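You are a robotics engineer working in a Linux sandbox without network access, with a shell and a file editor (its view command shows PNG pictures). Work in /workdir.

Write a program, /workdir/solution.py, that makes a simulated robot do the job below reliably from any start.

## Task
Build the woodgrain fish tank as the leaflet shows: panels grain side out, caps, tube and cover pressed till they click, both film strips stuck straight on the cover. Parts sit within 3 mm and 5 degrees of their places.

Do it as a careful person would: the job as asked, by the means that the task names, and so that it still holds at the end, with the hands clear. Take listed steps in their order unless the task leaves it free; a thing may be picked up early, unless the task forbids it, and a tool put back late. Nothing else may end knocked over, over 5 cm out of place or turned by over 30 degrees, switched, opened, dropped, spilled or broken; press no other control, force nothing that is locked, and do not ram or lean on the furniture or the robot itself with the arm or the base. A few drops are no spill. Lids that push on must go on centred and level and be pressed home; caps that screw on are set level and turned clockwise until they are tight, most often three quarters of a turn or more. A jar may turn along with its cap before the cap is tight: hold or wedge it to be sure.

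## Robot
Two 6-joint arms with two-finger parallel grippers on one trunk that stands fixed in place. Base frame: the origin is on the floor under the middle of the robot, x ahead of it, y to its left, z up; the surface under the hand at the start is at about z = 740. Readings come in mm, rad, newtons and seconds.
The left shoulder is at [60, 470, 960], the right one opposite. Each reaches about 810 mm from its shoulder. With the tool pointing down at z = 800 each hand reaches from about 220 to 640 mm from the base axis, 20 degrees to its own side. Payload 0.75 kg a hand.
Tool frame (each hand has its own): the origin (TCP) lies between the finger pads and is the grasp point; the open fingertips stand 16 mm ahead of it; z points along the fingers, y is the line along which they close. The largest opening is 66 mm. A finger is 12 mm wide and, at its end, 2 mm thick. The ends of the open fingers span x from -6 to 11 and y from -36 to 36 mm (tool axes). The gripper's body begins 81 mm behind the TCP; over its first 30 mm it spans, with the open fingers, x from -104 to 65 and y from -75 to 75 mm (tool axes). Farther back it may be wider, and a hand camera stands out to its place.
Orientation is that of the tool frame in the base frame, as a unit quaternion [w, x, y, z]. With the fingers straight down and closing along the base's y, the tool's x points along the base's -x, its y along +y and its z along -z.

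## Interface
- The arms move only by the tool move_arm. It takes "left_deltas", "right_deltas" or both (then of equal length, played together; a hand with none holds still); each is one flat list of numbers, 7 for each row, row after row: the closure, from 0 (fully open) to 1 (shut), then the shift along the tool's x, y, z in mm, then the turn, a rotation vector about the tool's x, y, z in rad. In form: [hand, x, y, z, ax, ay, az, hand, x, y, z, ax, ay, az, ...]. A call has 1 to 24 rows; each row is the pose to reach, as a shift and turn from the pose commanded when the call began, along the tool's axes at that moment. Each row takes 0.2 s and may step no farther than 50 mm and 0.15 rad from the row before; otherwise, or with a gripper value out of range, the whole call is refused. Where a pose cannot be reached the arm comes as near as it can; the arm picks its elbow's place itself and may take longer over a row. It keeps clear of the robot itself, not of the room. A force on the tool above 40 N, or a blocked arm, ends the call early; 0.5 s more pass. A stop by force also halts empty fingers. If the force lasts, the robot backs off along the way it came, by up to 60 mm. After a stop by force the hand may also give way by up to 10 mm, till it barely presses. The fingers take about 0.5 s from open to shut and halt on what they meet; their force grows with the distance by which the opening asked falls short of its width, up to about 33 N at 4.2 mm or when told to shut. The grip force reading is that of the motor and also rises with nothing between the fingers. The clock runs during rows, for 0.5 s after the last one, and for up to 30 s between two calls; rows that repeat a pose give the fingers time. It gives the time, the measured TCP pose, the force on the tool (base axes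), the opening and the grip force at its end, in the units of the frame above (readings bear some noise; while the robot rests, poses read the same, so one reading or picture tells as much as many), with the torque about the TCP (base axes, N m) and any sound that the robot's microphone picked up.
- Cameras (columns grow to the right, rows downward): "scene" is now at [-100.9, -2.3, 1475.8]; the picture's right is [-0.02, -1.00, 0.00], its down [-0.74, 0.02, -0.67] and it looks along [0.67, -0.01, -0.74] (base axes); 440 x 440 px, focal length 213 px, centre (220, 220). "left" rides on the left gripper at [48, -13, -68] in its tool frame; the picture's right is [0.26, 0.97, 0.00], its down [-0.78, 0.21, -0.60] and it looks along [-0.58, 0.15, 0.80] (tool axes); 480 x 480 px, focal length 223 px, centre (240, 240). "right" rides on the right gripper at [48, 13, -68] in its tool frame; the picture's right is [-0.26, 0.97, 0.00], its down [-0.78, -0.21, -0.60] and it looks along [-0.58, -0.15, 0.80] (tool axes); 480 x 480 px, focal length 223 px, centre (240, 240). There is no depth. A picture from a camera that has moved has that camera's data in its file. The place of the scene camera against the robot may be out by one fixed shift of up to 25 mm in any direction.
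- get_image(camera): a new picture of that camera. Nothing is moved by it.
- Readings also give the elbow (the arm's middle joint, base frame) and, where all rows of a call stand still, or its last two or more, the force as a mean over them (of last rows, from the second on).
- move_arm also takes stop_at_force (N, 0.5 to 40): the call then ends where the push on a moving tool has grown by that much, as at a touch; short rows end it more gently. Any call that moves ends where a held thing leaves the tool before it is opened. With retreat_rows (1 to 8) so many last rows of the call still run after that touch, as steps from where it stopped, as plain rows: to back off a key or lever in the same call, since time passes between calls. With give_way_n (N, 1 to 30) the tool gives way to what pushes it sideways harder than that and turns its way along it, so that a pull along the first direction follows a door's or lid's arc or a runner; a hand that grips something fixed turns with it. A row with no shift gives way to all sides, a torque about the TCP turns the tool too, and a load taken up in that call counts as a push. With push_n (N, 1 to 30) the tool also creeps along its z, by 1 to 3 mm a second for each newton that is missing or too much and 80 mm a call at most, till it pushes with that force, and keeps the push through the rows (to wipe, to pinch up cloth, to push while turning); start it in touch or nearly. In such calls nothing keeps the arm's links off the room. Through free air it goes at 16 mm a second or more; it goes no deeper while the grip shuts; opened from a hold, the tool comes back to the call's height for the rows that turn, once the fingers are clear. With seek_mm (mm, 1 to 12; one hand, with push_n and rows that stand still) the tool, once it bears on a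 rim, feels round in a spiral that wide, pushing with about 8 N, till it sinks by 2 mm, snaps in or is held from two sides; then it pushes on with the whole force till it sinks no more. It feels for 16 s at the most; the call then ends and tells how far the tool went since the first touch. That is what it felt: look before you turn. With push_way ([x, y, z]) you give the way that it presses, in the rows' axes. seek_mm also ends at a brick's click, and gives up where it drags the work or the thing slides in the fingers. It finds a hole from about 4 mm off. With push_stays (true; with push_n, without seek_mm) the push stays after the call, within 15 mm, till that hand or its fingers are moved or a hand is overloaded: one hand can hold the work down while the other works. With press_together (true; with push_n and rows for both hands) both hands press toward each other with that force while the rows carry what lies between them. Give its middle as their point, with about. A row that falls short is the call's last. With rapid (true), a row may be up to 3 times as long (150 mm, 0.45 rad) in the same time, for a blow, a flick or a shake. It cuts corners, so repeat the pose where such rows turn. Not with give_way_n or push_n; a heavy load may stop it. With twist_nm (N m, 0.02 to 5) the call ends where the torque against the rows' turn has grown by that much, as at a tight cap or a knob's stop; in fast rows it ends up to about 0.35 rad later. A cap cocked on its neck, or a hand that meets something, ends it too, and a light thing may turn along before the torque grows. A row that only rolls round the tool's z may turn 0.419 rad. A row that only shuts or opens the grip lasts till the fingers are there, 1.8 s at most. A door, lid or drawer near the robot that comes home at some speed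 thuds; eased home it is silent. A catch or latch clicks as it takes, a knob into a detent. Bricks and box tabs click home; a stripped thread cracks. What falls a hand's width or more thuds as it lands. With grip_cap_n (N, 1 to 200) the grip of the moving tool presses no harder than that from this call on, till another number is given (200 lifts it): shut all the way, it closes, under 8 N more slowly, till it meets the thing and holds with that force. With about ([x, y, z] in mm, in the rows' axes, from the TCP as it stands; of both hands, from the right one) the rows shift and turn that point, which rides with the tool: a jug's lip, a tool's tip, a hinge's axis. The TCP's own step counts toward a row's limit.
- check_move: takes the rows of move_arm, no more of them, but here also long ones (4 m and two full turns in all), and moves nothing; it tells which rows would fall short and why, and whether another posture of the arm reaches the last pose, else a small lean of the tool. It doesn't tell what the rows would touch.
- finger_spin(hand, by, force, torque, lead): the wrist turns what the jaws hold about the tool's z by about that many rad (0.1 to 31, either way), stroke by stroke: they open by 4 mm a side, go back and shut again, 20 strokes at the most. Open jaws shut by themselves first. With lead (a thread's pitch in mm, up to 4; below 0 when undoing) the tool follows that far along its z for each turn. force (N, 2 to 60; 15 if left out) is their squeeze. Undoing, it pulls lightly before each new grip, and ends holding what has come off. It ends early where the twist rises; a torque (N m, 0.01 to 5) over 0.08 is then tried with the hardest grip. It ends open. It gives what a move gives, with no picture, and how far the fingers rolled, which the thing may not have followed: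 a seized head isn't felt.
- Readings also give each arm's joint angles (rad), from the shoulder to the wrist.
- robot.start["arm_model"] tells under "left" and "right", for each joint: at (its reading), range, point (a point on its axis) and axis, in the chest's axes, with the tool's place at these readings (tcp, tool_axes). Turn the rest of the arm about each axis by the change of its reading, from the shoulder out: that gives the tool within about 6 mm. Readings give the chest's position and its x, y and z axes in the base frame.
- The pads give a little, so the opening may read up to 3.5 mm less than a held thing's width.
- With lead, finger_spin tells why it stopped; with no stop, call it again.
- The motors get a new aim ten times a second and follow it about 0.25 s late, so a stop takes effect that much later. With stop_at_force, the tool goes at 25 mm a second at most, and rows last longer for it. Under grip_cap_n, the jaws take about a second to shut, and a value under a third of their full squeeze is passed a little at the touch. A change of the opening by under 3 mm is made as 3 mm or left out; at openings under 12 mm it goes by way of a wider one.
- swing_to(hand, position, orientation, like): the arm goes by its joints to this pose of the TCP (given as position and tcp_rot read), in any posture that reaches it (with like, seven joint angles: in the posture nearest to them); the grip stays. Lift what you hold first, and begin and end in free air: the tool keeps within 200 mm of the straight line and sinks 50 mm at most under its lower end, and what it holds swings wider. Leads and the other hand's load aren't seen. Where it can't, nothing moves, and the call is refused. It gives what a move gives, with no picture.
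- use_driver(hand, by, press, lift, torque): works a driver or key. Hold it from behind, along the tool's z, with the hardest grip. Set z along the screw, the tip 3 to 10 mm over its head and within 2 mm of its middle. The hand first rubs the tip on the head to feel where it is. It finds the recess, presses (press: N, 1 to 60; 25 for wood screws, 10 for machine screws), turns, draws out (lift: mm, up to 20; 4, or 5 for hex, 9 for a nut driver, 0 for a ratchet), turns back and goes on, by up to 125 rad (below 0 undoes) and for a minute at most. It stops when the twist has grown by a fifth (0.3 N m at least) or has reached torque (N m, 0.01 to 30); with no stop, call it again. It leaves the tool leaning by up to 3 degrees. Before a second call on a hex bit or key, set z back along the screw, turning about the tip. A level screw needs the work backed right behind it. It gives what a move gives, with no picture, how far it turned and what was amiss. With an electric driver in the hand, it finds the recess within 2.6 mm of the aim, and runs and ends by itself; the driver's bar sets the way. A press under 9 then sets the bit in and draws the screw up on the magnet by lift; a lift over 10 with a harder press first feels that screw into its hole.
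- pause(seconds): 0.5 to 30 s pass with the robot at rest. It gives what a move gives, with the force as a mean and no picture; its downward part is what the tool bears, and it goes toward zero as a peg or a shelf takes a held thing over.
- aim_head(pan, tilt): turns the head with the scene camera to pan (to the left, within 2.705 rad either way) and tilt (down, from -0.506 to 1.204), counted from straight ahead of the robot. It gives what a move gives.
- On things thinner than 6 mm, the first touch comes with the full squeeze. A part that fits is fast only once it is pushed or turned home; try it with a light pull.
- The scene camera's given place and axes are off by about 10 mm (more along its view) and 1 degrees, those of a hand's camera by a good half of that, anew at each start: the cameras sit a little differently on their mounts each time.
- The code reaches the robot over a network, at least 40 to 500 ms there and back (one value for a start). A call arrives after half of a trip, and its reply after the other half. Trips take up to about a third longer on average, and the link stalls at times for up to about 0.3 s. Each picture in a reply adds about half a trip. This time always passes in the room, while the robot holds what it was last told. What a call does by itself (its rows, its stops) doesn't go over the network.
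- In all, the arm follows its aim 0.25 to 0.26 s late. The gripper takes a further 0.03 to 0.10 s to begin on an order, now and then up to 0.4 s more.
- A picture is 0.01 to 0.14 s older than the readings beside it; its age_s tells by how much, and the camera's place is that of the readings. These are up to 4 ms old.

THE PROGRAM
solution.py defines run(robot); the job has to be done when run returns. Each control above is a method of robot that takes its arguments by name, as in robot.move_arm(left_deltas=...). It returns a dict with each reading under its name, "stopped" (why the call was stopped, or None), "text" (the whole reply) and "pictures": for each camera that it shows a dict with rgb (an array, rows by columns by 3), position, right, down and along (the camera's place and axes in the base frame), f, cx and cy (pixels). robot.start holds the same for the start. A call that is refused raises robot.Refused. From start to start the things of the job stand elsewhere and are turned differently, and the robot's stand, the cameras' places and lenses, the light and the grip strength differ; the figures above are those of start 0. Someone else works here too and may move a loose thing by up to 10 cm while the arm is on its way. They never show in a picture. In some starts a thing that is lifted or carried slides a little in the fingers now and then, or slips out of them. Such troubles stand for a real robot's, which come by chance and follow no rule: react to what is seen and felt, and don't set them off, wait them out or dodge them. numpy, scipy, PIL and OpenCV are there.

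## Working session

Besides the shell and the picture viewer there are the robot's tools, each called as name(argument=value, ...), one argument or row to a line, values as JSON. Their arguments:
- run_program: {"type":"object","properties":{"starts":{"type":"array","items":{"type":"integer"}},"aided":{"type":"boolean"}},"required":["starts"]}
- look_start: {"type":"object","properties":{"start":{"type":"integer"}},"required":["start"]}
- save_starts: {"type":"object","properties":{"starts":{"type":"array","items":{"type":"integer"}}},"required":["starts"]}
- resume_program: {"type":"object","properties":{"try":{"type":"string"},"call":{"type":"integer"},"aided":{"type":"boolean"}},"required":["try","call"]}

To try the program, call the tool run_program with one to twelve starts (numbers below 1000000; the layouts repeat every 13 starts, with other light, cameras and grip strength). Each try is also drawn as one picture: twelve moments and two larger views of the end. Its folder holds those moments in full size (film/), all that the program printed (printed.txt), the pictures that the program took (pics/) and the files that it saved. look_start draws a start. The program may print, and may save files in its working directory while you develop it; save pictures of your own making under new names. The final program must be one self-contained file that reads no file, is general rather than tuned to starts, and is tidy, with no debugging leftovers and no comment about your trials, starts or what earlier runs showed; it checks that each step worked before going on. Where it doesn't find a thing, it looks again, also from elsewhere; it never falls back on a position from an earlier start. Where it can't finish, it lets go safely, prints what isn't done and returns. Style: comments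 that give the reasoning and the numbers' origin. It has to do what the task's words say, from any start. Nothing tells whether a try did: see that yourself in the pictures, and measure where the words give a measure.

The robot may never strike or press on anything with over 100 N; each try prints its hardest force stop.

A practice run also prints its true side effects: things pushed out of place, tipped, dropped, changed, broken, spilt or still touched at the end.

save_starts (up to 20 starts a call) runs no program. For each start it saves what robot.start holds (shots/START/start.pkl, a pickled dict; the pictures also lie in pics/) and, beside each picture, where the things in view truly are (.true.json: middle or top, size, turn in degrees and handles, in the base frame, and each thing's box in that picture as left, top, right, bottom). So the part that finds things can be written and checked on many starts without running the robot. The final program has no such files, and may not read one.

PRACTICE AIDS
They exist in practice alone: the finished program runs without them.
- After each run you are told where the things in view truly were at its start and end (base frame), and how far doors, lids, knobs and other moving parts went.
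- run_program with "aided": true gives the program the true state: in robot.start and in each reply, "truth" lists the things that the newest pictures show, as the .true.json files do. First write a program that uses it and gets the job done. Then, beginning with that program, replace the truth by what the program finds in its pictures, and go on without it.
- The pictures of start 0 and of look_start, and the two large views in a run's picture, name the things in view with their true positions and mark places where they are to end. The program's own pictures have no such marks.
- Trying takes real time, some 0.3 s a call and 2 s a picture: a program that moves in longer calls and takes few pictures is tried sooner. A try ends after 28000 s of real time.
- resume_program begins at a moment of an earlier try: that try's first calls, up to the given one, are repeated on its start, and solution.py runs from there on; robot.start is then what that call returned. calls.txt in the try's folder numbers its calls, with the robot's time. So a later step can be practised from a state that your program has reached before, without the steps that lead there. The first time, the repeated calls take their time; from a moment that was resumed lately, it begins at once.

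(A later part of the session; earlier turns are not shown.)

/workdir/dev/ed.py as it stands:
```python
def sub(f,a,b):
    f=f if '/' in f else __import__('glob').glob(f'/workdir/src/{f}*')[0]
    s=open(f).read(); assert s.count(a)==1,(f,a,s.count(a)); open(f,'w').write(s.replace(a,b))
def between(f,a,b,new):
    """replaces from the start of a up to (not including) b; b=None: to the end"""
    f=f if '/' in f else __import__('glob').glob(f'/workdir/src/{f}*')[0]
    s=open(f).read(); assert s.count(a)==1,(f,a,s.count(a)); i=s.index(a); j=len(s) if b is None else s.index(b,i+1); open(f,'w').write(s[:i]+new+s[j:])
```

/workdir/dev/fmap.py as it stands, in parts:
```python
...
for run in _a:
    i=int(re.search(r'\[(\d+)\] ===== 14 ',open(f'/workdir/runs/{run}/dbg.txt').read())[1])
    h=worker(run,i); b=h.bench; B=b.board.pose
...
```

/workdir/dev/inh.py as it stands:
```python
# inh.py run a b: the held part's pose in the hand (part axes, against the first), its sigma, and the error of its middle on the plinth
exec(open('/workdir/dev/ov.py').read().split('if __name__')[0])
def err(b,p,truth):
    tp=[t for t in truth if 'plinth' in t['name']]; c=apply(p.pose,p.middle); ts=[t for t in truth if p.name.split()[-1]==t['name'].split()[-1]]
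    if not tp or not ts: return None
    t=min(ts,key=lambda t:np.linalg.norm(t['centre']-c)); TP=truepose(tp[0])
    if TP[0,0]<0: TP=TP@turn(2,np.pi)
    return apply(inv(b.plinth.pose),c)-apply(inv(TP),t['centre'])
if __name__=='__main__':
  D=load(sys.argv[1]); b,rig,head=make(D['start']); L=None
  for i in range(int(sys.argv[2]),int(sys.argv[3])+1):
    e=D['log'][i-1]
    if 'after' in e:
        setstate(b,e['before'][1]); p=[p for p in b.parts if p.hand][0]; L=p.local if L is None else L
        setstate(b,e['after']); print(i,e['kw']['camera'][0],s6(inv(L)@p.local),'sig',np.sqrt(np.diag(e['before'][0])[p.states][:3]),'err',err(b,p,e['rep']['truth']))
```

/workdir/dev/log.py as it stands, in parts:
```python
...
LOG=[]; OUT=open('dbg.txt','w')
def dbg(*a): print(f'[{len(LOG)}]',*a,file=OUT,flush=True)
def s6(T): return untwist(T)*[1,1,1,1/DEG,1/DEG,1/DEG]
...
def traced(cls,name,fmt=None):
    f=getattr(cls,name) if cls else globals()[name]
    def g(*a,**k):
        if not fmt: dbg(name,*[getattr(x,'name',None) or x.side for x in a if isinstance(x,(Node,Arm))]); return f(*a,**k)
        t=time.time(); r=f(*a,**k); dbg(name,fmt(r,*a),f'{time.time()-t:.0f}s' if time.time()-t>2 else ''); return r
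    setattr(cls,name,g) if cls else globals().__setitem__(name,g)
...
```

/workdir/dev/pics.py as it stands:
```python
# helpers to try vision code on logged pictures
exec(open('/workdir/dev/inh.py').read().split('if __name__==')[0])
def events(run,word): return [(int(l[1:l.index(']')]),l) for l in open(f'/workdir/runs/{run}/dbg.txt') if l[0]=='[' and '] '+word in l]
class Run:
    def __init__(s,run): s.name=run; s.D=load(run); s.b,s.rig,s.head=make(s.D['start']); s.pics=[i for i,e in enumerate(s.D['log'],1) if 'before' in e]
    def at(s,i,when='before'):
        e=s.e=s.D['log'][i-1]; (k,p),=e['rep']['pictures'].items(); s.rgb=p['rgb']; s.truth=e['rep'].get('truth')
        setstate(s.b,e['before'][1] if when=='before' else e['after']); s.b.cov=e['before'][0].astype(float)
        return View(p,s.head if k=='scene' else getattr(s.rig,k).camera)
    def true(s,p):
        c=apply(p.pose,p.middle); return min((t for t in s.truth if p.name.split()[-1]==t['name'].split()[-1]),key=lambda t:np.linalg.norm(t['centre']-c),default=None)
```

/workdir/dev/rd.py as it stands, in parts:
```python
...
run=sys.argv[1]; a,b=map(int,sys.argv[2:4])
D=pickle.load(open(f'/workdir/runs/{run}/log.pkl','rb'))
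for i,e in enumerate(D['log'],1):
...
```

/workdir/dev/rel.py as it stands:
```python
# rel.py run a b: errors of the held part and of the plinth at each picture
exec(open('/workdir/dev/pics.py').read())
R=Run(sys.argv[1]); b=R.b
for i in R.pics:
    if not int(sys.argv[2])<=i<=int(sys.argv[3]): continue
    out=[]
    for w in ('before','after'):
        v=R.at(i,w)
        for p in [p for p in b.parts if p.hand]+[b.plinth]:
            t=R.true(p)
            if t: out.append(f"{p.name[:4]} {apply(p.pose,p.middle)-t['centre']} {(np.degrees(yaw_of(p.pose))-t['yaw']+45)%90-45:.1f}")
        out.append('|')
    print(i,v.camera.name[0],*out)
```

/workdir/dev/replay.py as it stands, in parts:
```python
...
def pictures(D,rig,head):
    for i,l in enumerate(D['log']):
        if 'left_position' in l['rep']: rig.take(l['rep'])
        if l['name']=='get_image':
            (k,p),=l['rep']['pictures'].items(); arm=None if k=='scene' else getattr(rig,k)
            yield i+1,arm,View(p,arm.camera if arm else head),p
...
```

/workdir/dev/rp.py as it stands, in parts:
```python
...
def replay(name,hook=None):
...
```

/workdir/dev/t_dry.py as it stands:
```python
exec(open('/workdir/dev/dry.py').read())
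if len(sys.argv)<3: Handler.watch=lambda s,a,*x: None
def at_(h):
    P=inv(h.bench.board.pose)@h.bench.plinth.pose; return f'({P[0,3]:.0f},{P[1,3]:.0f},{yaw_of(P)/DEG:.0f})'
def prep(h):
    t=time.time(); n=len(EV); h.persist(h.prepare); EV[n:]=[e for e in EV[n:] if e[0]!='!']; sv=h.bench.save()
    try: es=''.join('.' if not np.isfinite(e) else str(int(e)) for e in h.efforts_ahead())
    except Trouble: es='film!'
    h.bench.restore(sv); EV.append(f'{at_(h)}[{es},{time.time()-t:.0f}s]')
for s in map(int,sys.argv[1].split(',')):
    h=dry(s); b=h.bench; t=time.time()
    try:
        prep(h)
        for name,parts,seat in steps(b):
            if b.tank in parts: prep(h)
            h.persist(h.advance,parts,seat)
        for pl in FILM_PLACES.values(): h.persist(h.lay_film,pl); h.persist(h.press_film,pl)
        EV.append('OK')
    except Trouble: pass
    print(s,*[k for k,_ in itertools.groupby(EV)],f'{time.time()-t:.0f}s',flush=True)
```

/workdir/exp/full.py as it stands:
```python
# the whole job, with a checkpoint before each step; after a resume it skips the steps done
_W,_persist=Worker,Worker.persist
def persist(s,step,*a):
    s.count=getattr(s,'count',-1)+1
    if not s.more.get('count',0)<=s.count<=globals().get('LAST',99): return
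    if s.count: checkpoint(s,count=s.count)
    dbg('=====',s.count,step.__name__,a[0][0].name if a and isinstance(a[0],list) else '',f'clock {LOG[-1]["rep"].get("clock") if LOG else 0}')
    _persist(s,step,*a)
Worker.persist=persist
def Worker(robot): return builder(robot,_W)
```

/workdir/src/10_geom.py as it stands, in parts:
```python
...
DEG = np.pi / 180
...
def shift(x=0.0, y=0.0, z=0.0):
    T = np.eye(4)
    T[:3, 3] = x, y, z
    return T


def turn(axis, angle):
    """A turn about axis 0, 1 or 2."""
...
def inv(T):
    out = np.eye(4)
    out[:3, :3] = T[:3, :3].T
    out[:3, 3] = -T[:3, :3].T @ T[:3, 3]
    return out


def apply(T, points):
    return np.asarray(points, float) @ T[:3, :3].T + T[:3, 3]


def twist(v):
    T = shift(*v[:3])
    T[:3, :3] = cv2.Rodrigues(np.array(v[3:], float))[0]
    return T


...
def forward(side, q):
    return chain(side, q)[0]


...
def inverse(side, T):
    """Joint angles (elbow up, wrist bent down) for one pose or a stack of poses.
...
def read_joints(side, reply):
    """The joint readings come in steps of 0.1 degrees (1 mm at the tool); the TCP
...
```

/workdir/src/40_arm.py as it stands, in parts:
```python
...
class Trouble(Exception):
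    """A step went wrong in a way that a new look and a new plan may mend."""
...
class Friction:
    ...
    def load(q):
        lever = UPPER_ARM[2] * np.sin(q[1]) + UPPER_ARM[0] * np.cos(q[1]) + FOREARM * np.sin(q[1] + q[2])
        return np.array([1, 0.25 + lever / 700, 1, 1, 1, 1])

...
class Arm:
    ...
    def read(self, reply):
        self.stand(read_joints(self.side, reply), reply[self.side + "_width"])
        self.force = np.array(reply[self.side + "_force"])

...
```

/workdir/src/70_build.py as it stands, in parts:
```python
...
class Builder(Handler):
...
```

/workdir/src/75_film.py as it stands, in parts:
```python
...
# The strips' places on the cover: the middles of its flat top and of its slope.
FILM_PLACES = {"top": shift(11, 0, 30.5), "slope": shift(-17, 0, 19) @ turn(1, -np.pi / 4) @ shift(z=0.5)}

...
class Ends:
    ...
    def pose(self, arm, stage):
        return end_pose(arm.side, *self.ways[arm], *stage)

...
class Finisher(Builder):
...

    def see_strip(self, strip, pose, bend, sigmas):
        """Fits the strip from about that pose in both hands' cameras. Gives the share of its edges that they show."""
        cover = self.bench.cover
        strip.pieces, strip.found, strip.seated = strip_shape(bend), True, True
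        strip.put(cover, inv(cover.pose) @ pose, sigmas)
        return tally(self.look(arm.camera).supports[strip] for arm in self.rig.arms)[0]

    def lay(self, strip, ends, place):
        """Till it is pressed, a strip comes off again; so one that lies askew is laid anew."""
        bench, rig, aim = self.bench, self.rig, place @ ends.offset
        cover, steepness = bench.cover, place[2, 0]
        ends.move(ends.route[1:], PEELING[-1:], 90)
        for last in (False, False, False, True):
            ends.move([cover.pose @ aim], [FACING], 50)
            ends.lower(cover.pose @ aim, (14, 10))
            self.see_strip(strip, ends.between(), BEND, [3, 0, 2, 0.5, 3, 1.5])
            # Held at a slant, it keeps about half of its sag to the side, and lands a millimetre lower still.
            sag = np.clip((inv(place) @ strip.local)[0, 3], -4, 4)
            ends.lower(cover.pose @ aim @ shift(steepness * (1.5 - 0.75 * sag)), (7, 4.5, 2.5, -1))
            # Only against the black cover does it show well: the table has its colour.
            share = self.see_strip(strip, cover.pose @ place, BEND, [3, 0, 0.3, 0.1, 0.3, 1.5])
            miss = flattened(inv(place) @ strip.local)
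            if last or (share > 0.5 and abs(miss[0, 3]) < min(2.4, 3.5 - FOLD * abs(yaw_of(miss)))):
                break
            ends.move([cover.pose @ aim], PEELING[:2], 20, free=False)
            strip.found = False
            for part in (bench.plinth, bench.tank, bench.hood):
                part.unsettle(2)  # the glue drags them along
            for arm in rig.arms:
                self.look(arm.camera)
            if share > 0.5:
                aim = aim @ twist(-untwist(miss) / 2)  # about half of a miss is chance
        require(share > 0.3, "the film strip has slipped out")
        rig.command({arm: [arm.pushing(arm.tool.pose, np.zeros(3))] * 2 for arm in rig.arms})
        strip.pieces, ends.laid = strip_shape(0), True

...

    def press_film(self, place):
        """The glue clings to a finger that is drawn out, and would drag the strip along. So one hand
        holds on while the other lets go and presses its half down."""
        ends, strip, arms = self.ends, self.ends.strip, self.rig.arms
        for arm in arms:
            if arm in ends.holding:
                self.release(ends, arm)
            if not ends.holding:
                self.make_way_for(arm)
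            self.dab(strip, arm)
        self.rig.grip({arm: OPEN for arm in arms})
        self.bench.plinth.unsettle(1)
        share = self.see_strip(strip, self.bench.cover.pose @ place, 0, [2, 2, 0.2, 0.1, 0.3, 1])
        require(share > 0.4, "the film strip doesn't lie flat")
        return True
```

View /workdir/v/a.png

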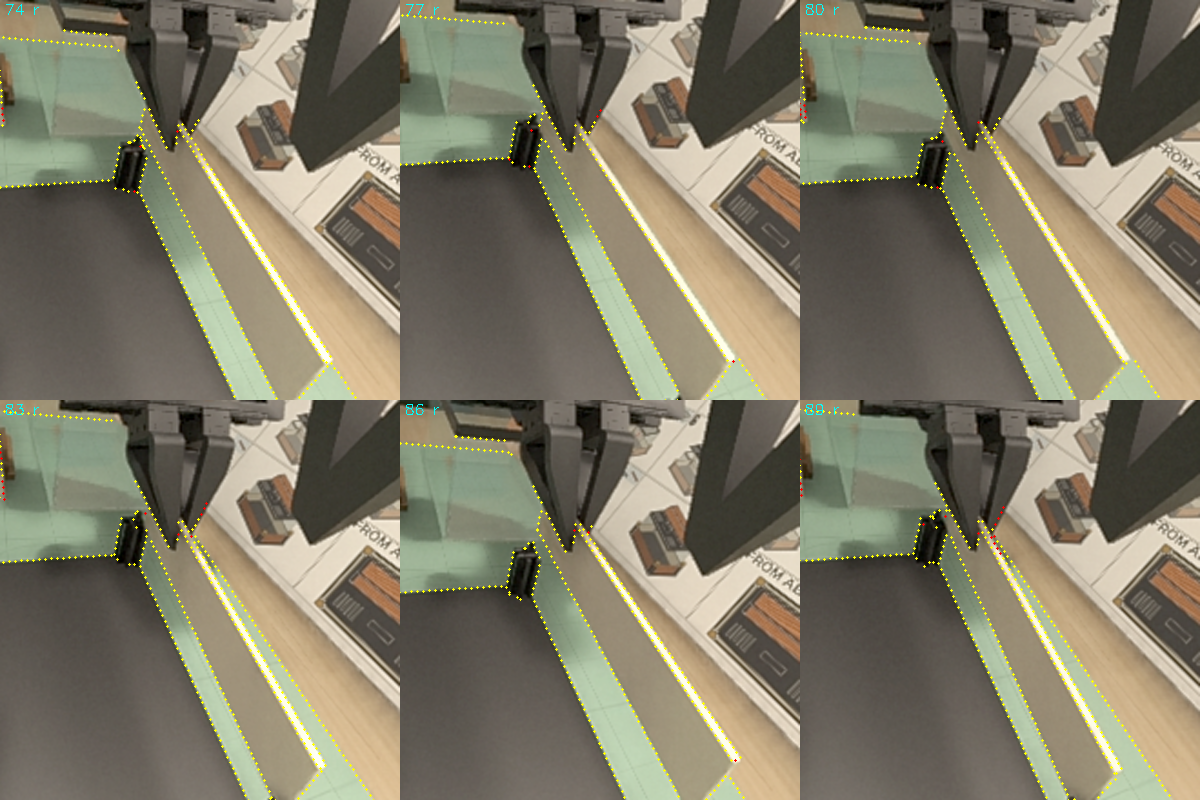

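```bash
cd /workdir && python3 dev/rel.py 033_start73 69 101; cat > dev/seat.py <<'E'
# seat.py run a b: the held part against the plinth, believed (before, after) and true
exec(open('/workdir/dev/pics.py').read())
R=Run(sys.argv[1]); b=R.b
for i in R.pics:
    if not int(sys.argv[2])<=i<=int(sys.argv[3]): continue
    out=[]
    for w in ('before','after'):
        v=R.at(i,w)
        for p in [p for p in b.parts if p.hand]:
            out.append(str(s6(inv(b.plinth.pose)@p.pose@shift(*p.middle))[:0])[2:]+str(apply(inv(b.plinth.pose)@p.pose,p.middle)))
            t,u=R.true(p),R.true(b.plinth)
    if out and t and u: out.append('true '+str(np.array(t['centre'])-u['centre']+[0,0,28])+f" yaw {t['yaw']} {u['yaw']} tilt {t['tilt']}")
    print(i,v.camera.name[0],*out)
E
python3 dev/seat.py 033_start73 69 101
```

```text
69 l long [-5.3  2.6 -2.4] 0.0 plin [-7.   1.  -0.4] 0.2 | long [-6.4  1.4 -1.1] -0.3 plin [-6.9  0.9 -0.3] 0.3 |
71 r long [-6.5  0.9  0.1] -0.3 plin [-6.9  0.9 -0.3] 0.3 | long [-6.5  1.1  0.1] -0.3 plin [-6.8  1.  -0.2] 0.3 |
73 l long [-6.6  0.3  1.1] 0.3 plin [-6.8  1.  -0.2] 0.3 | long [-6.8  0.4 -0.6] 0.4 plin [-6.7  0.9 -0.2] 0.3 |
74 r long [-6.8  0.4 -0.6] 0.4 plin [-6.7  0.9 -0.2] 0.3 | long [-6.8  0.7 -0.2] 0.4 plin [-6.7  1.  -0.2] 0.3 |
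77 r long [-6.   1.2 -0.8] 0.2 plin [-6.7  1.  -0.2] 0.3 | long [-5.8  1.1 -1. ] 0.2 plin [-6.7  1.1 -0.1] 0.2 |
79 l long [-5.9  1.2 -0.8] 0.2 plin [-6.7  1.1 -0.1] 0.2 | long [-6.6  0.9 -0.8] 0.1 plin [-6.7  1.1 -0.1] 0.3 |
80 r long [-6.6  0.9 -0.8] 0.1 plin [-6.7  1.1 -0.1] 0.3 | long [-6.6  1.2  0. ] 0.2 plin [-6.8  1.3 -0.1] 0.2 |
83 r long [-5.7  1.3  2.7] 1.0 plin [-6.8  1.3 -0.1] 0.2 | long [-6.3  2.3 -0.4] 0.7 plin [-6.9  1.4 -0. ] 0.2 |
85 l long [-7.2  2.7 -0.4] -0.0 plin [-6.9  1.4 -0. ] 0.2 | long [-6.9  2.  -0.1] -0.1 plin [-6.8  1.3 -0.1] 0.3 |
86 r long [-6.9  2.  -0.1] -0.1 plin [-6.8  1.3 -0.1] 0.3 | long [-6.9  2.1  0.2] -0.0 plin [-6.9  1.4 -0.1] 0.3 |
89 r long [-6.   1.9  2.1] 1.6 plin [-7.9  2.4 -0.1] 0.3 | long [-6.4  3.1 -1.5] 1.3 plin [-7.1  2.1 -0. ] 0.1 |
93 l long [-7.2  2.8 -0.6] 0.3 plin [-7.1  2.1 -0. ] 0.1 | long [-7.   1.6  1.8] 0.5 plin [-7.2  2.  -0. ] 0.2 |
95 r long [-6.6  1.4  1.1] 0.5 plin [-7.2  2.  -0. ] 0.2 | long [-6.8  0.3 -0.7] 0.6 plin [-7.6  1.6  0.2] 0.1 |
97 l long [-6.6  1.  -0. ] 0.1 plin [-7.6  1.6  0.2] 0.1 | long [-6.5  0.9 -0.2] 0.1 plin [-7.5  1.5  0.1] 0.1 |
98 r long [-6.5  0.9 -0.2] 0.1 plin [-7.5  1.5  0.1] 0.1 | long [-6.8  0.5 -0.2] 0.1 plin [-7.8  1.3  0.1] 0.1 |
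100 r long [-6.5  0.1  1.2] -0.0 plin [-7.8  1.3  0.1] 0.1 | long [-7.1  0.2 -0.6] -0.2 plin [-7.6  1.   0.2] 0.1 |
69 l [64.6  2.4 82.1] [63.4  1.2 83.3] true [63.  1. 84.] yaw 90.0 90.0 tilt 1
71 r [64.3  0.6 85.6] [64.2  0.9 85.4] true [64.  1. 85.] yaw 90.0 90.0 tilt 0
73 l [68.1  3.  81.5] [67.8  3.2 79.8] true [68.  4. 80.] yaw 90.0 90.0 tilt 4
74 r [67.8  3.2 79.8] [67.8  3.4 80.2] true [68.  4. 80.] yaw 90.0 90.0 tilt 4
77 r [71.6 -2.1 68.6] [71.8 -2.3 68.3] true [71. -2. 69.] yaw 90.0 90.0 tilt 1
79 l [67.7  3.8 77.5] [66.9  3.6 77.5] true [67.  4. 78.] yaw 90.0 90.0 tilt 3
80 r [66.9  3.6 77.5] [67.   3.7 78.3] true [67.  4. 78.] yaw 90.0 90.0 tilt 3
83 r [70.9 -1.3 68. ] [70.5 -0.4 64.9] true [70. -1. 65.] yaw 89.0 90.0 tilt 2
85 l [67.5  1.  87.9] [67.7  0.4 88.3] true [68.  0. 88.] yaw 90.0 90.0 tilt 2
86 r [67.7  0.4 88.3] [67.7  0.4 88.7] true [68.  0. 88.] yaw 90.0 90.0 tilt 2
89 r [72.7 -1.9 66.5] [71.5 -0.1 62.8] true [71. -1. 64.] yaw 88.0 90.0 tilt 2
93 l [69.7  0.7 82.7] [69.9 -0.6 85.1] true [70.  0. 83.] yaw 90.0 90.0 tilt 1
95 r [70.3 -0.8 86.5] [70.6 -1.4 84.4] true [70.  0. 85.] yaw 90.0 90.0 tilt 1
97 l [67.8  2.3 77.1] [67.8  2.3 77. ] true [67.  3. 77.] yaw 90.0 90.0 tilt 3
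98 r [67.8  2.3 77. ] [67.8  2.1 77. ] true [67.  3. 77.] yaw 90.0 90.0 tilt 3
100 r [69.1 -2.3 65.4] [68.4 -1.9 63.6] true [68. -1. 64.] yaw 90.0 90.0 tilt 2
```

```bash
cd /workdir && cat dev/ph.py | head -20; python3 dev/ph.py 033; python3 dev/ph.py 032; cat > dev/jl.py <<'E'
# jl.py run side a b: commanded less read joint angles (mrad) and the readings' change per call
exec(open('/workdir/dev/replay.py').read())
D=load(sys.argv[1]); side=sys.argv[2]; a,b=map(int,sys.argv[3:5]); aim=None; last=None
np.set_printoptions(precision=0)
for i,e in enumerate(D['log'],1):
    if i>b: break
    if e['name']=='swing_to' and e['kw']['hand']==side:
        aim=shift(*e['kw']['position']); aim[:3,:3]=Rotation.from_quat(np.roll(e['kw']['orientation'],-1)).as_matrix()
    if e['name']=='move_arm' and side+'_deltas' in e['kw']:
        rows=np.reshape(e['kw'][side+'_deltas'],(-1,7)); C=[inverse(side,aim@twist(r[1:])) for r in rows]; aim=aim@twist(rows[-1,1:]); q=read_joints(side,e['rep'])
        if e['rep']['stopped']: aim=forward(side,q)
        if i>=a: print(i,len(rows),'q',np.round(q,2).tolist(),'moved',(q-last)*1e3,'cmd[-2]-q',(C[-2]-q)*1e3,'cmd[-1]-q',(C[-1]-q)*1e3)
        last=q
E
python3 dev/jl.py 033_start73 left 64 100
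```

```text
# every press_home: result, true pose of the part before and after
exec(open('/workdir/dev/pics.py').read())
import glob,os,re
for run in [os.path.basename(f) for a in sys.argv[1:] for f in sorted(glob.glob(f'/workdir/runs/{a}*'))]:
    R=Run(run); E=events(run,''); 
    for k,(i,l) in enumerate(E):
        if '] press_home' not in l: continue
        j=next(j for j,m in E[k:] if 'push 0.15' in m or 'TROUBLE' in m); ok=any('snap' in m for n,m in E[k:] if n<=j)
        P=[m for n,m in E[k:] if n<j and '] push' in m]
        def tru(n):
            R.at(n,'after'); p=min((p for p in R.b.caps),key=lambda p:np.linalg.norm(p.pose[:3,3]-tip)); t=R.true(p); h=R.true(R.b.plinth)
            d=turn(2,-(h['yaw']+90)*DEG)[:3,:3]@np.subtract(t['centre'],h['centre'])
            return f"{np.abs(d)-[67.5,107.5,30]} t{t['tilt']}"
        if not P: continue
        tip=np.array(re.findall(r'-?\d+\.?\d*',P[0])[2:5],float)
        print(run[-7:],i,'ok ' if ok else 'BAD',P[-1].split()[2],tru(max(n for n in R.pics if n<j)),'->',tru(min(n for n in R.pics if n>j)))
start57 221 ok  16 [-0.2 -0.1  1. ] t0 -> [-0.2 -0.1  0. ] t0
start57 268 BAD 28 [-0.2 -0.1  1. ] t0 -> [-0.2 -0.1  1. ] t0
start57 314 BAD 36 [-0.2 -0.1  1. ] t0 -> [-0.2 -0.1  1. ] t0
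start57 429 BAD 36 [-0.6  0.3  1. ] t0 -> [-0.6 -0.7  1. ] t0
start57 481 BAD 36 [-0.6  0.3  1. ] t0 -> [-0.6  0.3  1. ] t0
start58 241 ok  24 [ 0.5 -0.5  1. ] t0 -> [-0.5  0.5  0. ] t0
start58 289 ok  16 [-0.5 -0.5  1. ] t0 -> [ 0.5 -0.5  0. ] t0
start61 195 ok  20 [-0.7  0.2  1. ] t0 -> [-0.7  0.2  0. ] t0
start62 315 ok  8 [-0.6  0.3  1. ] t0 -> [ 0.4 -0.7  0. ] t0
start63 279 ok  24 [-0.5  0.5  1. ] t0 -> [-0.5 -0.5  0. ] t0
start64 234 ok  20 [0.3 0.2 1. ] t0 -> [-0.7  0.2  0. ] t0
start73 290 ok  24 [ 0.5 -0.5  1. ] t0 -> [ 0.5 -0.5  0. ] t0
start73 341 ok  32 [-0.5  0.5  1. ] t0 -> [-0.5  0.5  0. ] t0
start55 288 BAD 24 [-0.5  0.5  1. ] t0 -> [-0.5  0.5  1. ] t0
start55 333 BAD 16 [-1.5  0.5  1. ] t0 -> [-0.5  0.5  1. ] t0
start55 388 ok  32 [ 0.4 -0.7  1. ] t0 -> [-0.6 -0.7  0. ] t0
start55 407 BAD 8 [-0.6 -0.7  0. ] t0 -> [-0.6 -0.7  0. ] t0
start55 461 BAD 8 [ 0.8 -2.4  8. ] t7 -> [ 1.3 -3.4  9. ] t7
start56 203 ok  20 [ 0.5 -0.5  1. ] t0 -> [ 0.5 -0.5  0. ] t0
start56 248 ok  20 [-0.5  0.5  1. ] t0 -> [-1.5  0.5  0. ] t0
start56 293 BAD 36 [-0.5  0.5  1. ] t0 -> [-0.5  0.5  1. ] t0
start57 269 ok  16 [-1.2 -0.1  1. ] t0 -> [-0.2  0.9  0. ] t0
start57 411 ok  16 [-1.6  0.4  1. ] t0 -> [-0.6  0.3  0. ] t0
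start58 290 ok  24 [ 0.7 -1.3  1. ] t0 -> [ 0.6 -0.3  0. ] t0
start58 334 BAD 28 [-0.2 -0.1  1. ] t0 -> [-0.2 -0.1  1. ] t0
start58 379 BAD 16 [-0.2 -0.1  1. ] t0 -> [-0.2 -0.1  1. ] t0
start58 421 ok  16 [-0.2 -0.1  1. ] t0 -> [-0.2 -0.1  0. ] t0
start58 496 BAD 36 [-0.6  0.3  1. ] t0 -> [-0.6  0.3  1. ] t0
start58 546 ok  20 [-0.6  0.3  1. ] t0 -> [-0.6  0.3  0. ] t0
start59 261 ok  24 [-0.4  0.7  1. ] t0 -> [-0.4  0.7  0. ] t0
start60 208 ok  20 [0.4 0.3 1. ] t0 -> [ 0.4 -0.7  0. ] t0
start60 316 BAD 36 [0.4 0.3 1. ] t0 -> [ 0.4 -0.7  1. ] t0
start60 365 ok  24 [0.4 0.3 1. ] t0 -> [ 0.4 -0.7  0. ] t0
start63 208 ok  20 [ 0.2 -0.9  1. ] t0 -> [ 0.2 -0.9  0. ] t0
start63 278 ok  20 [-0.   0.2  1. ] t0 -> [-0.1  1.2  0. ] t0
start65 214 ok  20 [-0.4  0.7  1. ] t0 -> [-0.4  0.7  0. ] t0
start65 260 ok  32 [-0.6 -0.7  1. ] t0 -> [-1.6  0.4  0. ] t0
start65 316 ok  12 [-0.5  0.5  1. ] t0 -> [-0.5  0.5  0. ] t0
start66 210 ok  20 [-1.5  0.5  1. ] t0 -> [-0.5  0.5  0. ] t0
start66 282 ok  16 [ 0.5 -0.5  1. ] t0 -> [ 0.5 -0.5  0. ] t0
64 8 q [0.68, 0.56, 1.57, -0.47, 1.3, 2.47] moved [   0. -115.  -24.   23.  125.  -63.] cmd[-2]-q [ -3. -48. -10.  -3.   6.  -7.] cmd[-1]-q [ -3. -29.  -5.  -5.   4.  -5.]
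66 24 q [0.61, 0.45, 1.21, -0.05, 1.26, 0.81] moved [  -72.  -113.  -351.   426.   -42. -1654.] cmd[-2]-q [ -2. -21.  11. -17.   2.  76.] cmd[-1]-q [ -5.  -4. -17.   6.   0. -10.]
67 24 q [0.52, 0.88, 0.62, 0.46, 1.2, -1.16] moved [  -87.   433.  -597.   512.   -57. -1971.] cmd[-2]-q [ -3. -43. -33.   3.   8.   7.] cmd[-1]-q [  0.   2. -23.  -0.   7.  10.]
68 7 q [0.52, 1.07, 0.61, 0.46, 1.21, -1.16] moved [ -0. 187.  -8.  -1.   5.   3.] cmd[-2]-q [  1.  -3. -15.   2.   2.   7.] cmd[-1]-q [  1. -28. -20.   2.   3.   7.]
72 8 q [0.54, 1.11, 0.5, 0.39, 1.27, -1.09] moved [  13.   45. -110.  -72.   63.   63.] cmd[-2]-q [  0.   1. -17.   4.   1.  -1.] cmd[-1]-q [ -3. -24. -13.   7.  -1.  -4.]
75 24 q [0.52, 1.1, 0.59, 0.47, 1.17, -1.17] moved [ -13.   -6.   87.   77. -105.  -80.] cmd[-2]-q [ -2. -38. -15.  -2.   9.   8.] cmd[-1]-q [ -3. -40.  -6.   3.   2.   2.]
76 5 q [0.52, 1.1, 0.6, 0.48, 1.16, -1.18] moved [ -3.  -5.  15.  13. -12. -11.] cmd[-2]-q [ -2. -39.  -4.   1.   0.   2.] cmd[-1]-q [  1. -13.  -8.  -1.   2.   4.]
78 8 q [0.53, 1.11, 0.52, 0.42, 1.26, -1.11] moved [  8.   9. -78. -64. 100.  71.] cmd[-2]-q [  2.   1. -28.   4.   6.   3.] cmd[-1]-q [ -1. -26. -23.   6.   4.   1.]
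81 24 q [0.52, 1.11, 0.58, 0.47, 1.17, -1.18] moved [ -9.   3.  55.  57. -81. -62.] cmd[-2]-q [ -1. -45.   1.   7.  -8.  -0.] cmd[-1]-q [ -3. -47.  10.  13. -14.  -6.]
82 4 q [0.52, 1.1, 0.6, 0.49, 1.16, -1.19] moved [ -3.  -7.  19.  14. -13. -15.] cmd[-2]-q [ -1. -42.  -1.   4.  -8.   3.] cmd[-1]-q [  2. -15.  -5.   2.  -6.   5.]
84 5 q [0.52, 1.06, 0.62, 0.48, 1.19, -1.17] moved [  0. -48.  18.  -5.  28.  21.] cmd[-2]-q [  0. -36. -24.  -2.   7.  10.] cmd[-1]-q [ -1.  -9. -28.   0.   6.   8.]
87 24 q [0.5, 1.09, 0.65, 0.55, 1.11, -1.25] moved [-13.  32.  37.  66. -75. -81.] cmd[-2]-q [ -3. -37.   8.   8.  -7.   8.] cmd[-1]-q [ -3. -37.   8.   8.  -7.   8.]
88 2 q [0.5, 1.09, 0.65, 0.55, 1.11, -1.25] moved [-1.  0.  2.  3. -2. -5.] cmd[-2]-q [ -2. -37.   6.   5.  -5.  13.] cmd[-1]-q [  1. -16.   3.   3.  -4.  16.]
90 9 q [0.5, 1.05, 0.55, 0.52, 1.23, -1.17] moved [  -2.  -34. -102.  -30.  122.   82.] cmd[-2]-q [  1. -56. -10.   1.  -1.   1.] cmd[-1]-q [  1. -35.  -7.   4.  -2.  -2.]
92 6 q [0.48, 1.04, 0.72, 0.63, 1.1, -1.28] moved [ -16.  -15.  169.  110. -133. -110.] cmd[-2]-q [ -3. -60.   1.   8.   1.  -4.] cmd[-1]-q [ -0. -40.  -3.   6.   3.  -2.]
96 8 q [0.5, 1.05, 0.66, 0.53, 1.15, -1.21] moved [ 18.  16. -58. -99.  51.  69.] cmd[-2]-q [  3.  -8. -13.   3.   1.   2.] cmd[-1]-q [ -0. -33.  -9.   5.  -1.  -1.]
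99 20 q [0.49, 1.06, 0.73, 0.62, 1.07, -1.31] moved [-12.   6.  67.  92. -79. -95.] cmd[-2]-q [ -3. -43.   3.   6. -12.  -6.] cmd[-1]-q [  0. -19.  -1.   4. -10.  -4.]
```

```bash
cd /workdir && cat > dev/fs.py <<'E'
# fs.py prefix...: final true offsets of the strips on the cover (across, along, up, yaw) and what the program saw
exec(open('/workdir/dev/replay.py').read())
import glob,re
for f in [f for a in sys.argv[1:] for f in sorted(glob.glob(f'/workdir/runs/{a}*'))]:
    run=os.path.basename(f)
    if not os.path.exists(f+'/log.pkl'): continue
    D=load(run); T=[l['rep']['truth'] for l in D['log'] if l['name']=='get_image' and l['rep'].get('truth')]
    tr=next((t for t in T[::-1] if any('cover' in x['name'] for x in t) and any('strip' in x['name'] and x['centre'][2]>880 for x in t)),None)
    if not tr: continue
    c=next(x for x in tr if 'cover' in x['name']); R=turn(2,(c['yaw']+90)*DEG)[:3,:3]; out=[]
    for s in sorted([x for x in tr if 'strip' in x['name'] and x['centre'][2]>880],key=lambda x:-x['centre'][2]):
        d=R.T@np.subtract(s['centre'],c['centre'])+[0,0,15]; P=FILM_PLACES['top' if d[0]>-3 else 'slope'] if 'FILM_PLACES' in globals() else (shift(11,0,30.5) if d[0]>-3 else shift(-17,0,19)@turn(1,-np.pi/4)@shift(z=.5))
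        out.append(f"{apply(inv(P),d)} {(s['yaw']-c['yaw']+45)%90-45:.0f}")
    L=open(f+'/dbg.txt').read().split('\n'); seen=[re.sub(r' +',' ',a.split('[')[2]).split()[:2] for a,b in zip(L,L[1:]+['']) if 'see_strip' in a]
    S=[l for l in L if 'see_strip' in l or '=====' in l]; seen=[a.split('[')[2].split()[:2] for a,b in zip(S,S[1:]) if 'see_strip' in a and '=====' in b and 'press_film' not in b]
    print(run,*out,'seen',*[','.join(s) for s in seen])
E
python3 dev/fs.py 029 030 031 032 033
```

```text
029_start47 [0.1 1.2 0.5] 1 [0.7 0.2 0.2] 1 seen 0.8,0.1 1.7,0.1
029_start49 [ 0.  -0.4  0.5] 1 [ 0.7 -0.9  0.2] 0 seen -0.3,-0.5 0.3,-1.2
029_start50 [0.  0.4 0.5] 1 [-2.8  1.  -0.5] 1 seen -0.1,0.4 -1.9,0.9
029_start52 [ 0.   0.  -0.5] 1 [ 0.   1.  -0.5] 0 seen -0.5,-0.5 1.,0.3
029_start53 [ 1.  -0.8  0.5] 0 [ 0.  -0.3 -0.5] 0 seen 0.4,-1.4 1.4,-1.4
029_start54 [-0.   0.2  0.5] 0 [ 0.7 -0.3  0.2] 0 seen -0.3,0.4 1.2,-1.2
032_start56 [-1.   2.  -0.5] 0 [-0.7  0.   0.2] 0 seen -0.5,1.7 -0.1,-0.1
032_start57 [-0.   1.   0.5] 1 seen -0.4,1.3
032_start59 [ 1.  -0.2  0.5] 0 [2.1 1.3 0.2] 0 seen 0.9,0.1 1.8,0.3
032_start60 [1.  0.2 0.5] -1 [ 0.  -1.3 -0.5] -1 seen 0.4,0.2 -0.1,-1.9
032_start63 [-1.  -0.9  0.5] 0 seen -1.3,-0.6
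032_start65 [1.  1.  0.5] 0 [ 0.7 -1.   0.2] 0 seen 0.3,1.6 1.1,-1.5
032_start66 [ 0.9 -1.3  0.5] 0 [ 0.6 -1.2  0.4] 0 seen 0.6,-0.9 0.8,-0.8
033_start58 [0.  0.8 0.5] 0 [0.7 1.3 0.2] 0 seen -0.7,-1.3 0.2,-0.6
033_start61 [-0.8  1.4 -0.5] 0 seen -0.9,2.8
033_start62 [0.2 2.2 0.5] 1 [2.1 0.1 0.2] 1 seen 0.9,2.1 1.7,-0.6
033_start63 [0.  0.  0.5] 1 [ 1.3 -0.6 -0.4] 0 seen -0.1,-0.1 0.8,-1.2
033_start64 [ 0.  -0.6 -0.5] 0 [ 0.7 -0.6  0.2] 0 seen 0.5,-0.3 1.4,-0.4
033_start73 [ 2.1 -0.3  0.5] 0 [2.  0.8 0.3] 0 seen 1.2,-1.6 1.6,0.
```

```bash
cd /workdir && cat > /tmp/e.py <<'E'
exec(open('/workdir/dev/ed.py').read())
sub('75','''            # Held at a slant, it keeps about half of its sag to the side, and lands a millimetre lower still.
''','''            # Held at a slant, it keeps about half of its sag to the side.
''')
sub('75','steepness * (1.5 - 0.75 * sag)','steepness * (0.4 - 0.75 * sag)')
sub('75','min(2.4, 3.5','min(2.2, 3.5')
E
python3 /tmp/e.py; cat dev/log.py | head -70; cat dev/mk.sh; grep -h "see_strip" -A0 runs/033_start{58,62,63,64,73}/dbg.txt | awk '{print $1,$4,$5,$6,$7}' | tr '\n' ';' | cut -c1-1500
```

```text
# ---- development only ----
import pickle, time, traceback, sys
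np.set_printoptions(precision=1, suppress=True, linewidth=200)
LOG=[]; OUT=open('dbg.txt','w')
def dbg(*a): print(f'[{len(LOG)}]',*a,file=OUT,flush=True)
def s6(T): return untwist(T)*[1,1,1,1/DEG,1/DEG,1/DEG]
class Spy:
    def __init__(s,r): s.r=r; s.start=r.start; s.Refused=r.Refused; s.truth=r.start.get('truth'); s.t=0
    def __getattr__(s,n):
        def f(**kw):
            t=time.time(); rep=getattr(s.r,n)(**kw); s.t+=time.time()-t
            if rep.get('truth'): s.truth=rep['truth']
            LOG.append(dict(name=n,kw=kw,rep=dict(rep)))
            extra=[l for l in rep['text'].split('\n') if l and not l.startswith(('clock','left_','right_','chest','head pan','left joints','right joints','stops so far','stopped'))]
            if n!='get_image' and (extra or rep.get('stopped')): dbg('  >>',rep.get('stopped'),'|',' / '.join(extra)[:300])
            return rep
        return f
def note(**kw): LOG[-1].update(kw)
def snapshot(w): return [(w.nodes.index(n.parent) if n.parent else None,n.local.copy(),getattr(n,'joints',None),n.found) for n in w.nodes]
_fit=World.fit
def fit(w,view,bodies,*a,**k):
    e=view.entry if view.hands is None else None
    if e is not None and 'before' not in e: e['before']=(w.cov.astype(np.float32),snapshot(w))
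    s=_fit(w,view,bodies,*a,**k)
    if e is not None: e['after']=snapshot(w)
    return s
World.fit=fit
_vi=View.__init__
def vi(v,*a): _vi(v,*a); v.entry=LOG[-1] if LOG and LOG[-1]['name']=='get_image' else None
View.__init__=vi
_look=Scout.look
def look(s,camera,*a,**k):
    v=_look(s,camera,*a,**k); v.entry['after']=snapshot(s.bench); sh,n=tally(v.supports.values())
    dbg(f'  look {camera.name[0]} {sh:.2f}/{n:.0f}',*[f"{b.name}{'*' if b.hand else ''}{'' if b.found else '(LOST)'} {x[0]:.2f}/{x[1]:.0f}" for b,x in v.supports.items() if (x[1]>7 and x[0]<.7) or not b.found or (b.hand and b.name!='finger')])
    return v
Scout.look=look
def traced(cls,name,fmt=None):
    f=getattr(cls,name) if cls else globals()[name]
    def g(*a,**k):
        if not fmt: dbg(name,*[getattr(x,'name',None) or x.side for x in a if isinstance(x,(Node,Arm))]); return f(*a,**k)
        t=time.time(); r=f(*a,**k); dbg(name,fmt(r,*a),f'{time.time()-t:.0f}s' if time.time()-t>2 else ''); return r
    setattr(cls,name,g) if cls else globals().__setitem__(name,g)
traced(None,'find',lambda r,p,s:f'{p.name} {p.found} {s6(p.local).round()}')
traced(None,'plan_route',lambda r,p,*a:p.name+' '+' + '.join(f'{l.arm.side} {l.cost:.1f} at {l.grasp.pose[:3,3].round()} dir {l.grasp.pose[:3,2]} to {l.goal[:3,3].round()}' for l in r or []))
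for _n in ('search','pick','slide','hand_over','set_down','insert','press_home','put_aside','inspect'): traced(Builder,_n)
traced(None,'height',lambda r,p,s:f'{r:.1f} at {s6(inv(s.host.pose@s.pose)@p.pose)} +-{uncertainty(p,s.host,p.world.cov):.1f}')
traced(Builder,'push',lambda r,s,a,f,*m:f'{f} tip {apply(a.tool.pose,TIP)} force {a.force}')
traced(Finisher,'see_strip',lambda r,h,s,*a:f'{r} {min((s6(inv(p)@s.local) for p in FILM_PLACES.values()),key=np.linalg.norm)}')
traced(Ends,'__init__',lambda r,e,*a:list(e.ways.values()))
traced(Ends,'move',lambda r,e,f,s,*a:f'{s[-1]} {s6(inv(f[-1])@e.between())} {e.rig.left.force} {e.rig.right.force} {[(*map(int,t["centre"]),t["tilt"]) for t in e.rig.robot.truth or [] if "strip" in t["name"]]}')
traced(Finisher,'dab'); traced(Finisher,'take_back')
_ins=Builder.insert
def ins(s,a,seat): p=a.held; _ins(s,a,seat); dbg('SEATED',s6(inv(seat.host.pose@seat.pose)@p.pose))
Builder.insert=ins
_cm=Rig.command
def cm(s,tracks,**k): r=_cm(s,tracks,**k); note(aims={a.side:(a.aim,a.tool.joints) for a in tracks}); return r
Rig.command=cm
traced(Builder,'clasp',lambda r,s,a,p,g:f'{r} width {a.width} off {s6(p.local@g.pose)}')
_tr=Trouble.__init__
def tr(s,*a): _tr(s,*a); dbg('TROUBLE',*a)
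Trouble.__init__=tr
def checkpoint(h,**more):
    w=h.bench; ix=lambda n: None if n is None else w.nodes.index(n)
    pickle.dump(dict(start=h.first,cov=w.cov,snap=snapshot(w),seated=[p.seated for p in w.parts],more=more,
        arms=[(a.aim,a.opening,ix(a.held),a.grasp and tuple(a.grasp),a.friction.state,a.friction.cov) for a in h.rig.arms]),open(f'ck{len(LOG)}.pkl','wb')); dbg('checkpoint')
def builder(robot,cls=None):
    """a new one, or after resume_program the one of the checkpoint named in dev/resume.txt"""
    cls=cls or Builder
    if robot.start['clock']==0: h=cls(robot); h.first=dict(robot.start); h.more={}; return h
    import glob
#!/bin/bash
# mk.sh [experiment file]: development build; mk.sh final: the finished program
cd /workdir
if [ "$1" = final ]; then cat src/*.py > solution.py; else cat src/*.py dev/log.py "$@" > solution.py; echo 'run=spied(run)' >> solution.py; fi
python3 -c "compile(open('solution.py').read(),'solution.py','exec')" && wc -l solution.py
[560] [-1. -0.4 13. -1.2;--    ;[566] [-1.1 -0. 0.3 0.;--    ;[598] [-0.7 -1.3 0.2 -0.;--    ;[631] [-0.1 -0.8 12.1 0.7;--    ;[637] [-0.6 -0. 0.6 0.1;--    ;[668] [ 0.2 -0.6 0.1;--    ;[489] [-2.1 1.2 12. -0.5;--    ;[495] [0.2 0. 0.5 0.1;--    ;[526] [ 0.9 2.1 0.;--    ;[637] [-0.4 -0.1 11.5 0.2;--    ;[643] [ 1.4 0. 0.2;--    ;[674] [ 1.7 -0.6 -0.;--    ;[508] [-2.1 0.4 13.2 -0.1;--    ;[514] [-0.8 0. 0.4 0.1;--    ;[545] [-0.1 -0.1 0. -0.;--    ;[679] [ 2.3 -0.1 13.5;--    ;[685] [ 0.2 0. 0.5;--    ;[716] [ 0.8 -1.2 0.1;--    ;[459] [-1.6 0.6 9.5 -2.1;--    ;[465] [ 0.6 -0. 0.1;--    ;[496] [ 0.5 -0.3 0.;--    ;[530] [-2.7 0.5 11.5 0.2;--    ;[536] [ 0.7 0. 0.3;--    ;[567] [ 1.4 -0.4 0.2;--    ;[596] [-0.7 -0.7 13.1 -2.;--    ;[602] [ 0.9 0. 0.4;--    ;[634] [ 1.2 -1.6 0.1;--    ;[721] [-2.7 0.1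 12.7 -0.3;--    ;[727] [ 1.6 -0. 0.5;--    ;[760] [ 1.6 0. 0.2;
```

```bash
cd /workdir && cat > /tmp/e.py <<'E'
exec(open('/workdir/dev/ed.py').read())
sub('/workdir/dev/log.py',"def dbg(*a): print(f'[{len(LOG)}]',*a,file=OUT,flush=True)","MUTE=[]\ndef dbg(*a): MUTE or print(f'[{len(LOG)}]',*a,file=OUT,flush=True)")
sub('/workdir/dev/log.py',"_tr=Trouble.__init__","""_bs=Builder.best_station
def bs(s,e):
    MUTE.append(1)
    try: return _bs(s,e)
    finally: MUTE.pop()
Builder.best_station=bs
traced(Builder,'best_station',lambda r,s,e:f'{s6(inv(s.bench.board.pose)@s.bench.plinth.pose)[[0,1,5]]} -> {None if r is None else s6(inv(s.bench.board.pose)@r)[[0,1,5]]}')
traced(Builder,'shift_plinth',lambda r,s,e:f'{s6(inv(s.bench.board.pose)@s.bench.plinth.pose)[[0,1,5]]}')
_tr=Trouble.__init__""")
E
python3 /tmp/e.py; bash dev/mk.sh exp/full.py; tar czf bak/10.tgz src dev/*.py dev/*.sh exp; timeout 300 python3 dev/t_dry.py 2; df -h /workdir | tail -1; du -sh runs
```

```text
2606 solution.py
2 slide (28,-14,0)[00000000000000,8s] panL >ho panL capL Pl8 capR Pr16 capL Pl0 capR Pr0 (28,-14,0)[000000,1s] tanL hooR tubR Pl38 covR Pl30 film OK 24s
/dev/vda        252G   14G   68G  17% /
12G	runs
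```

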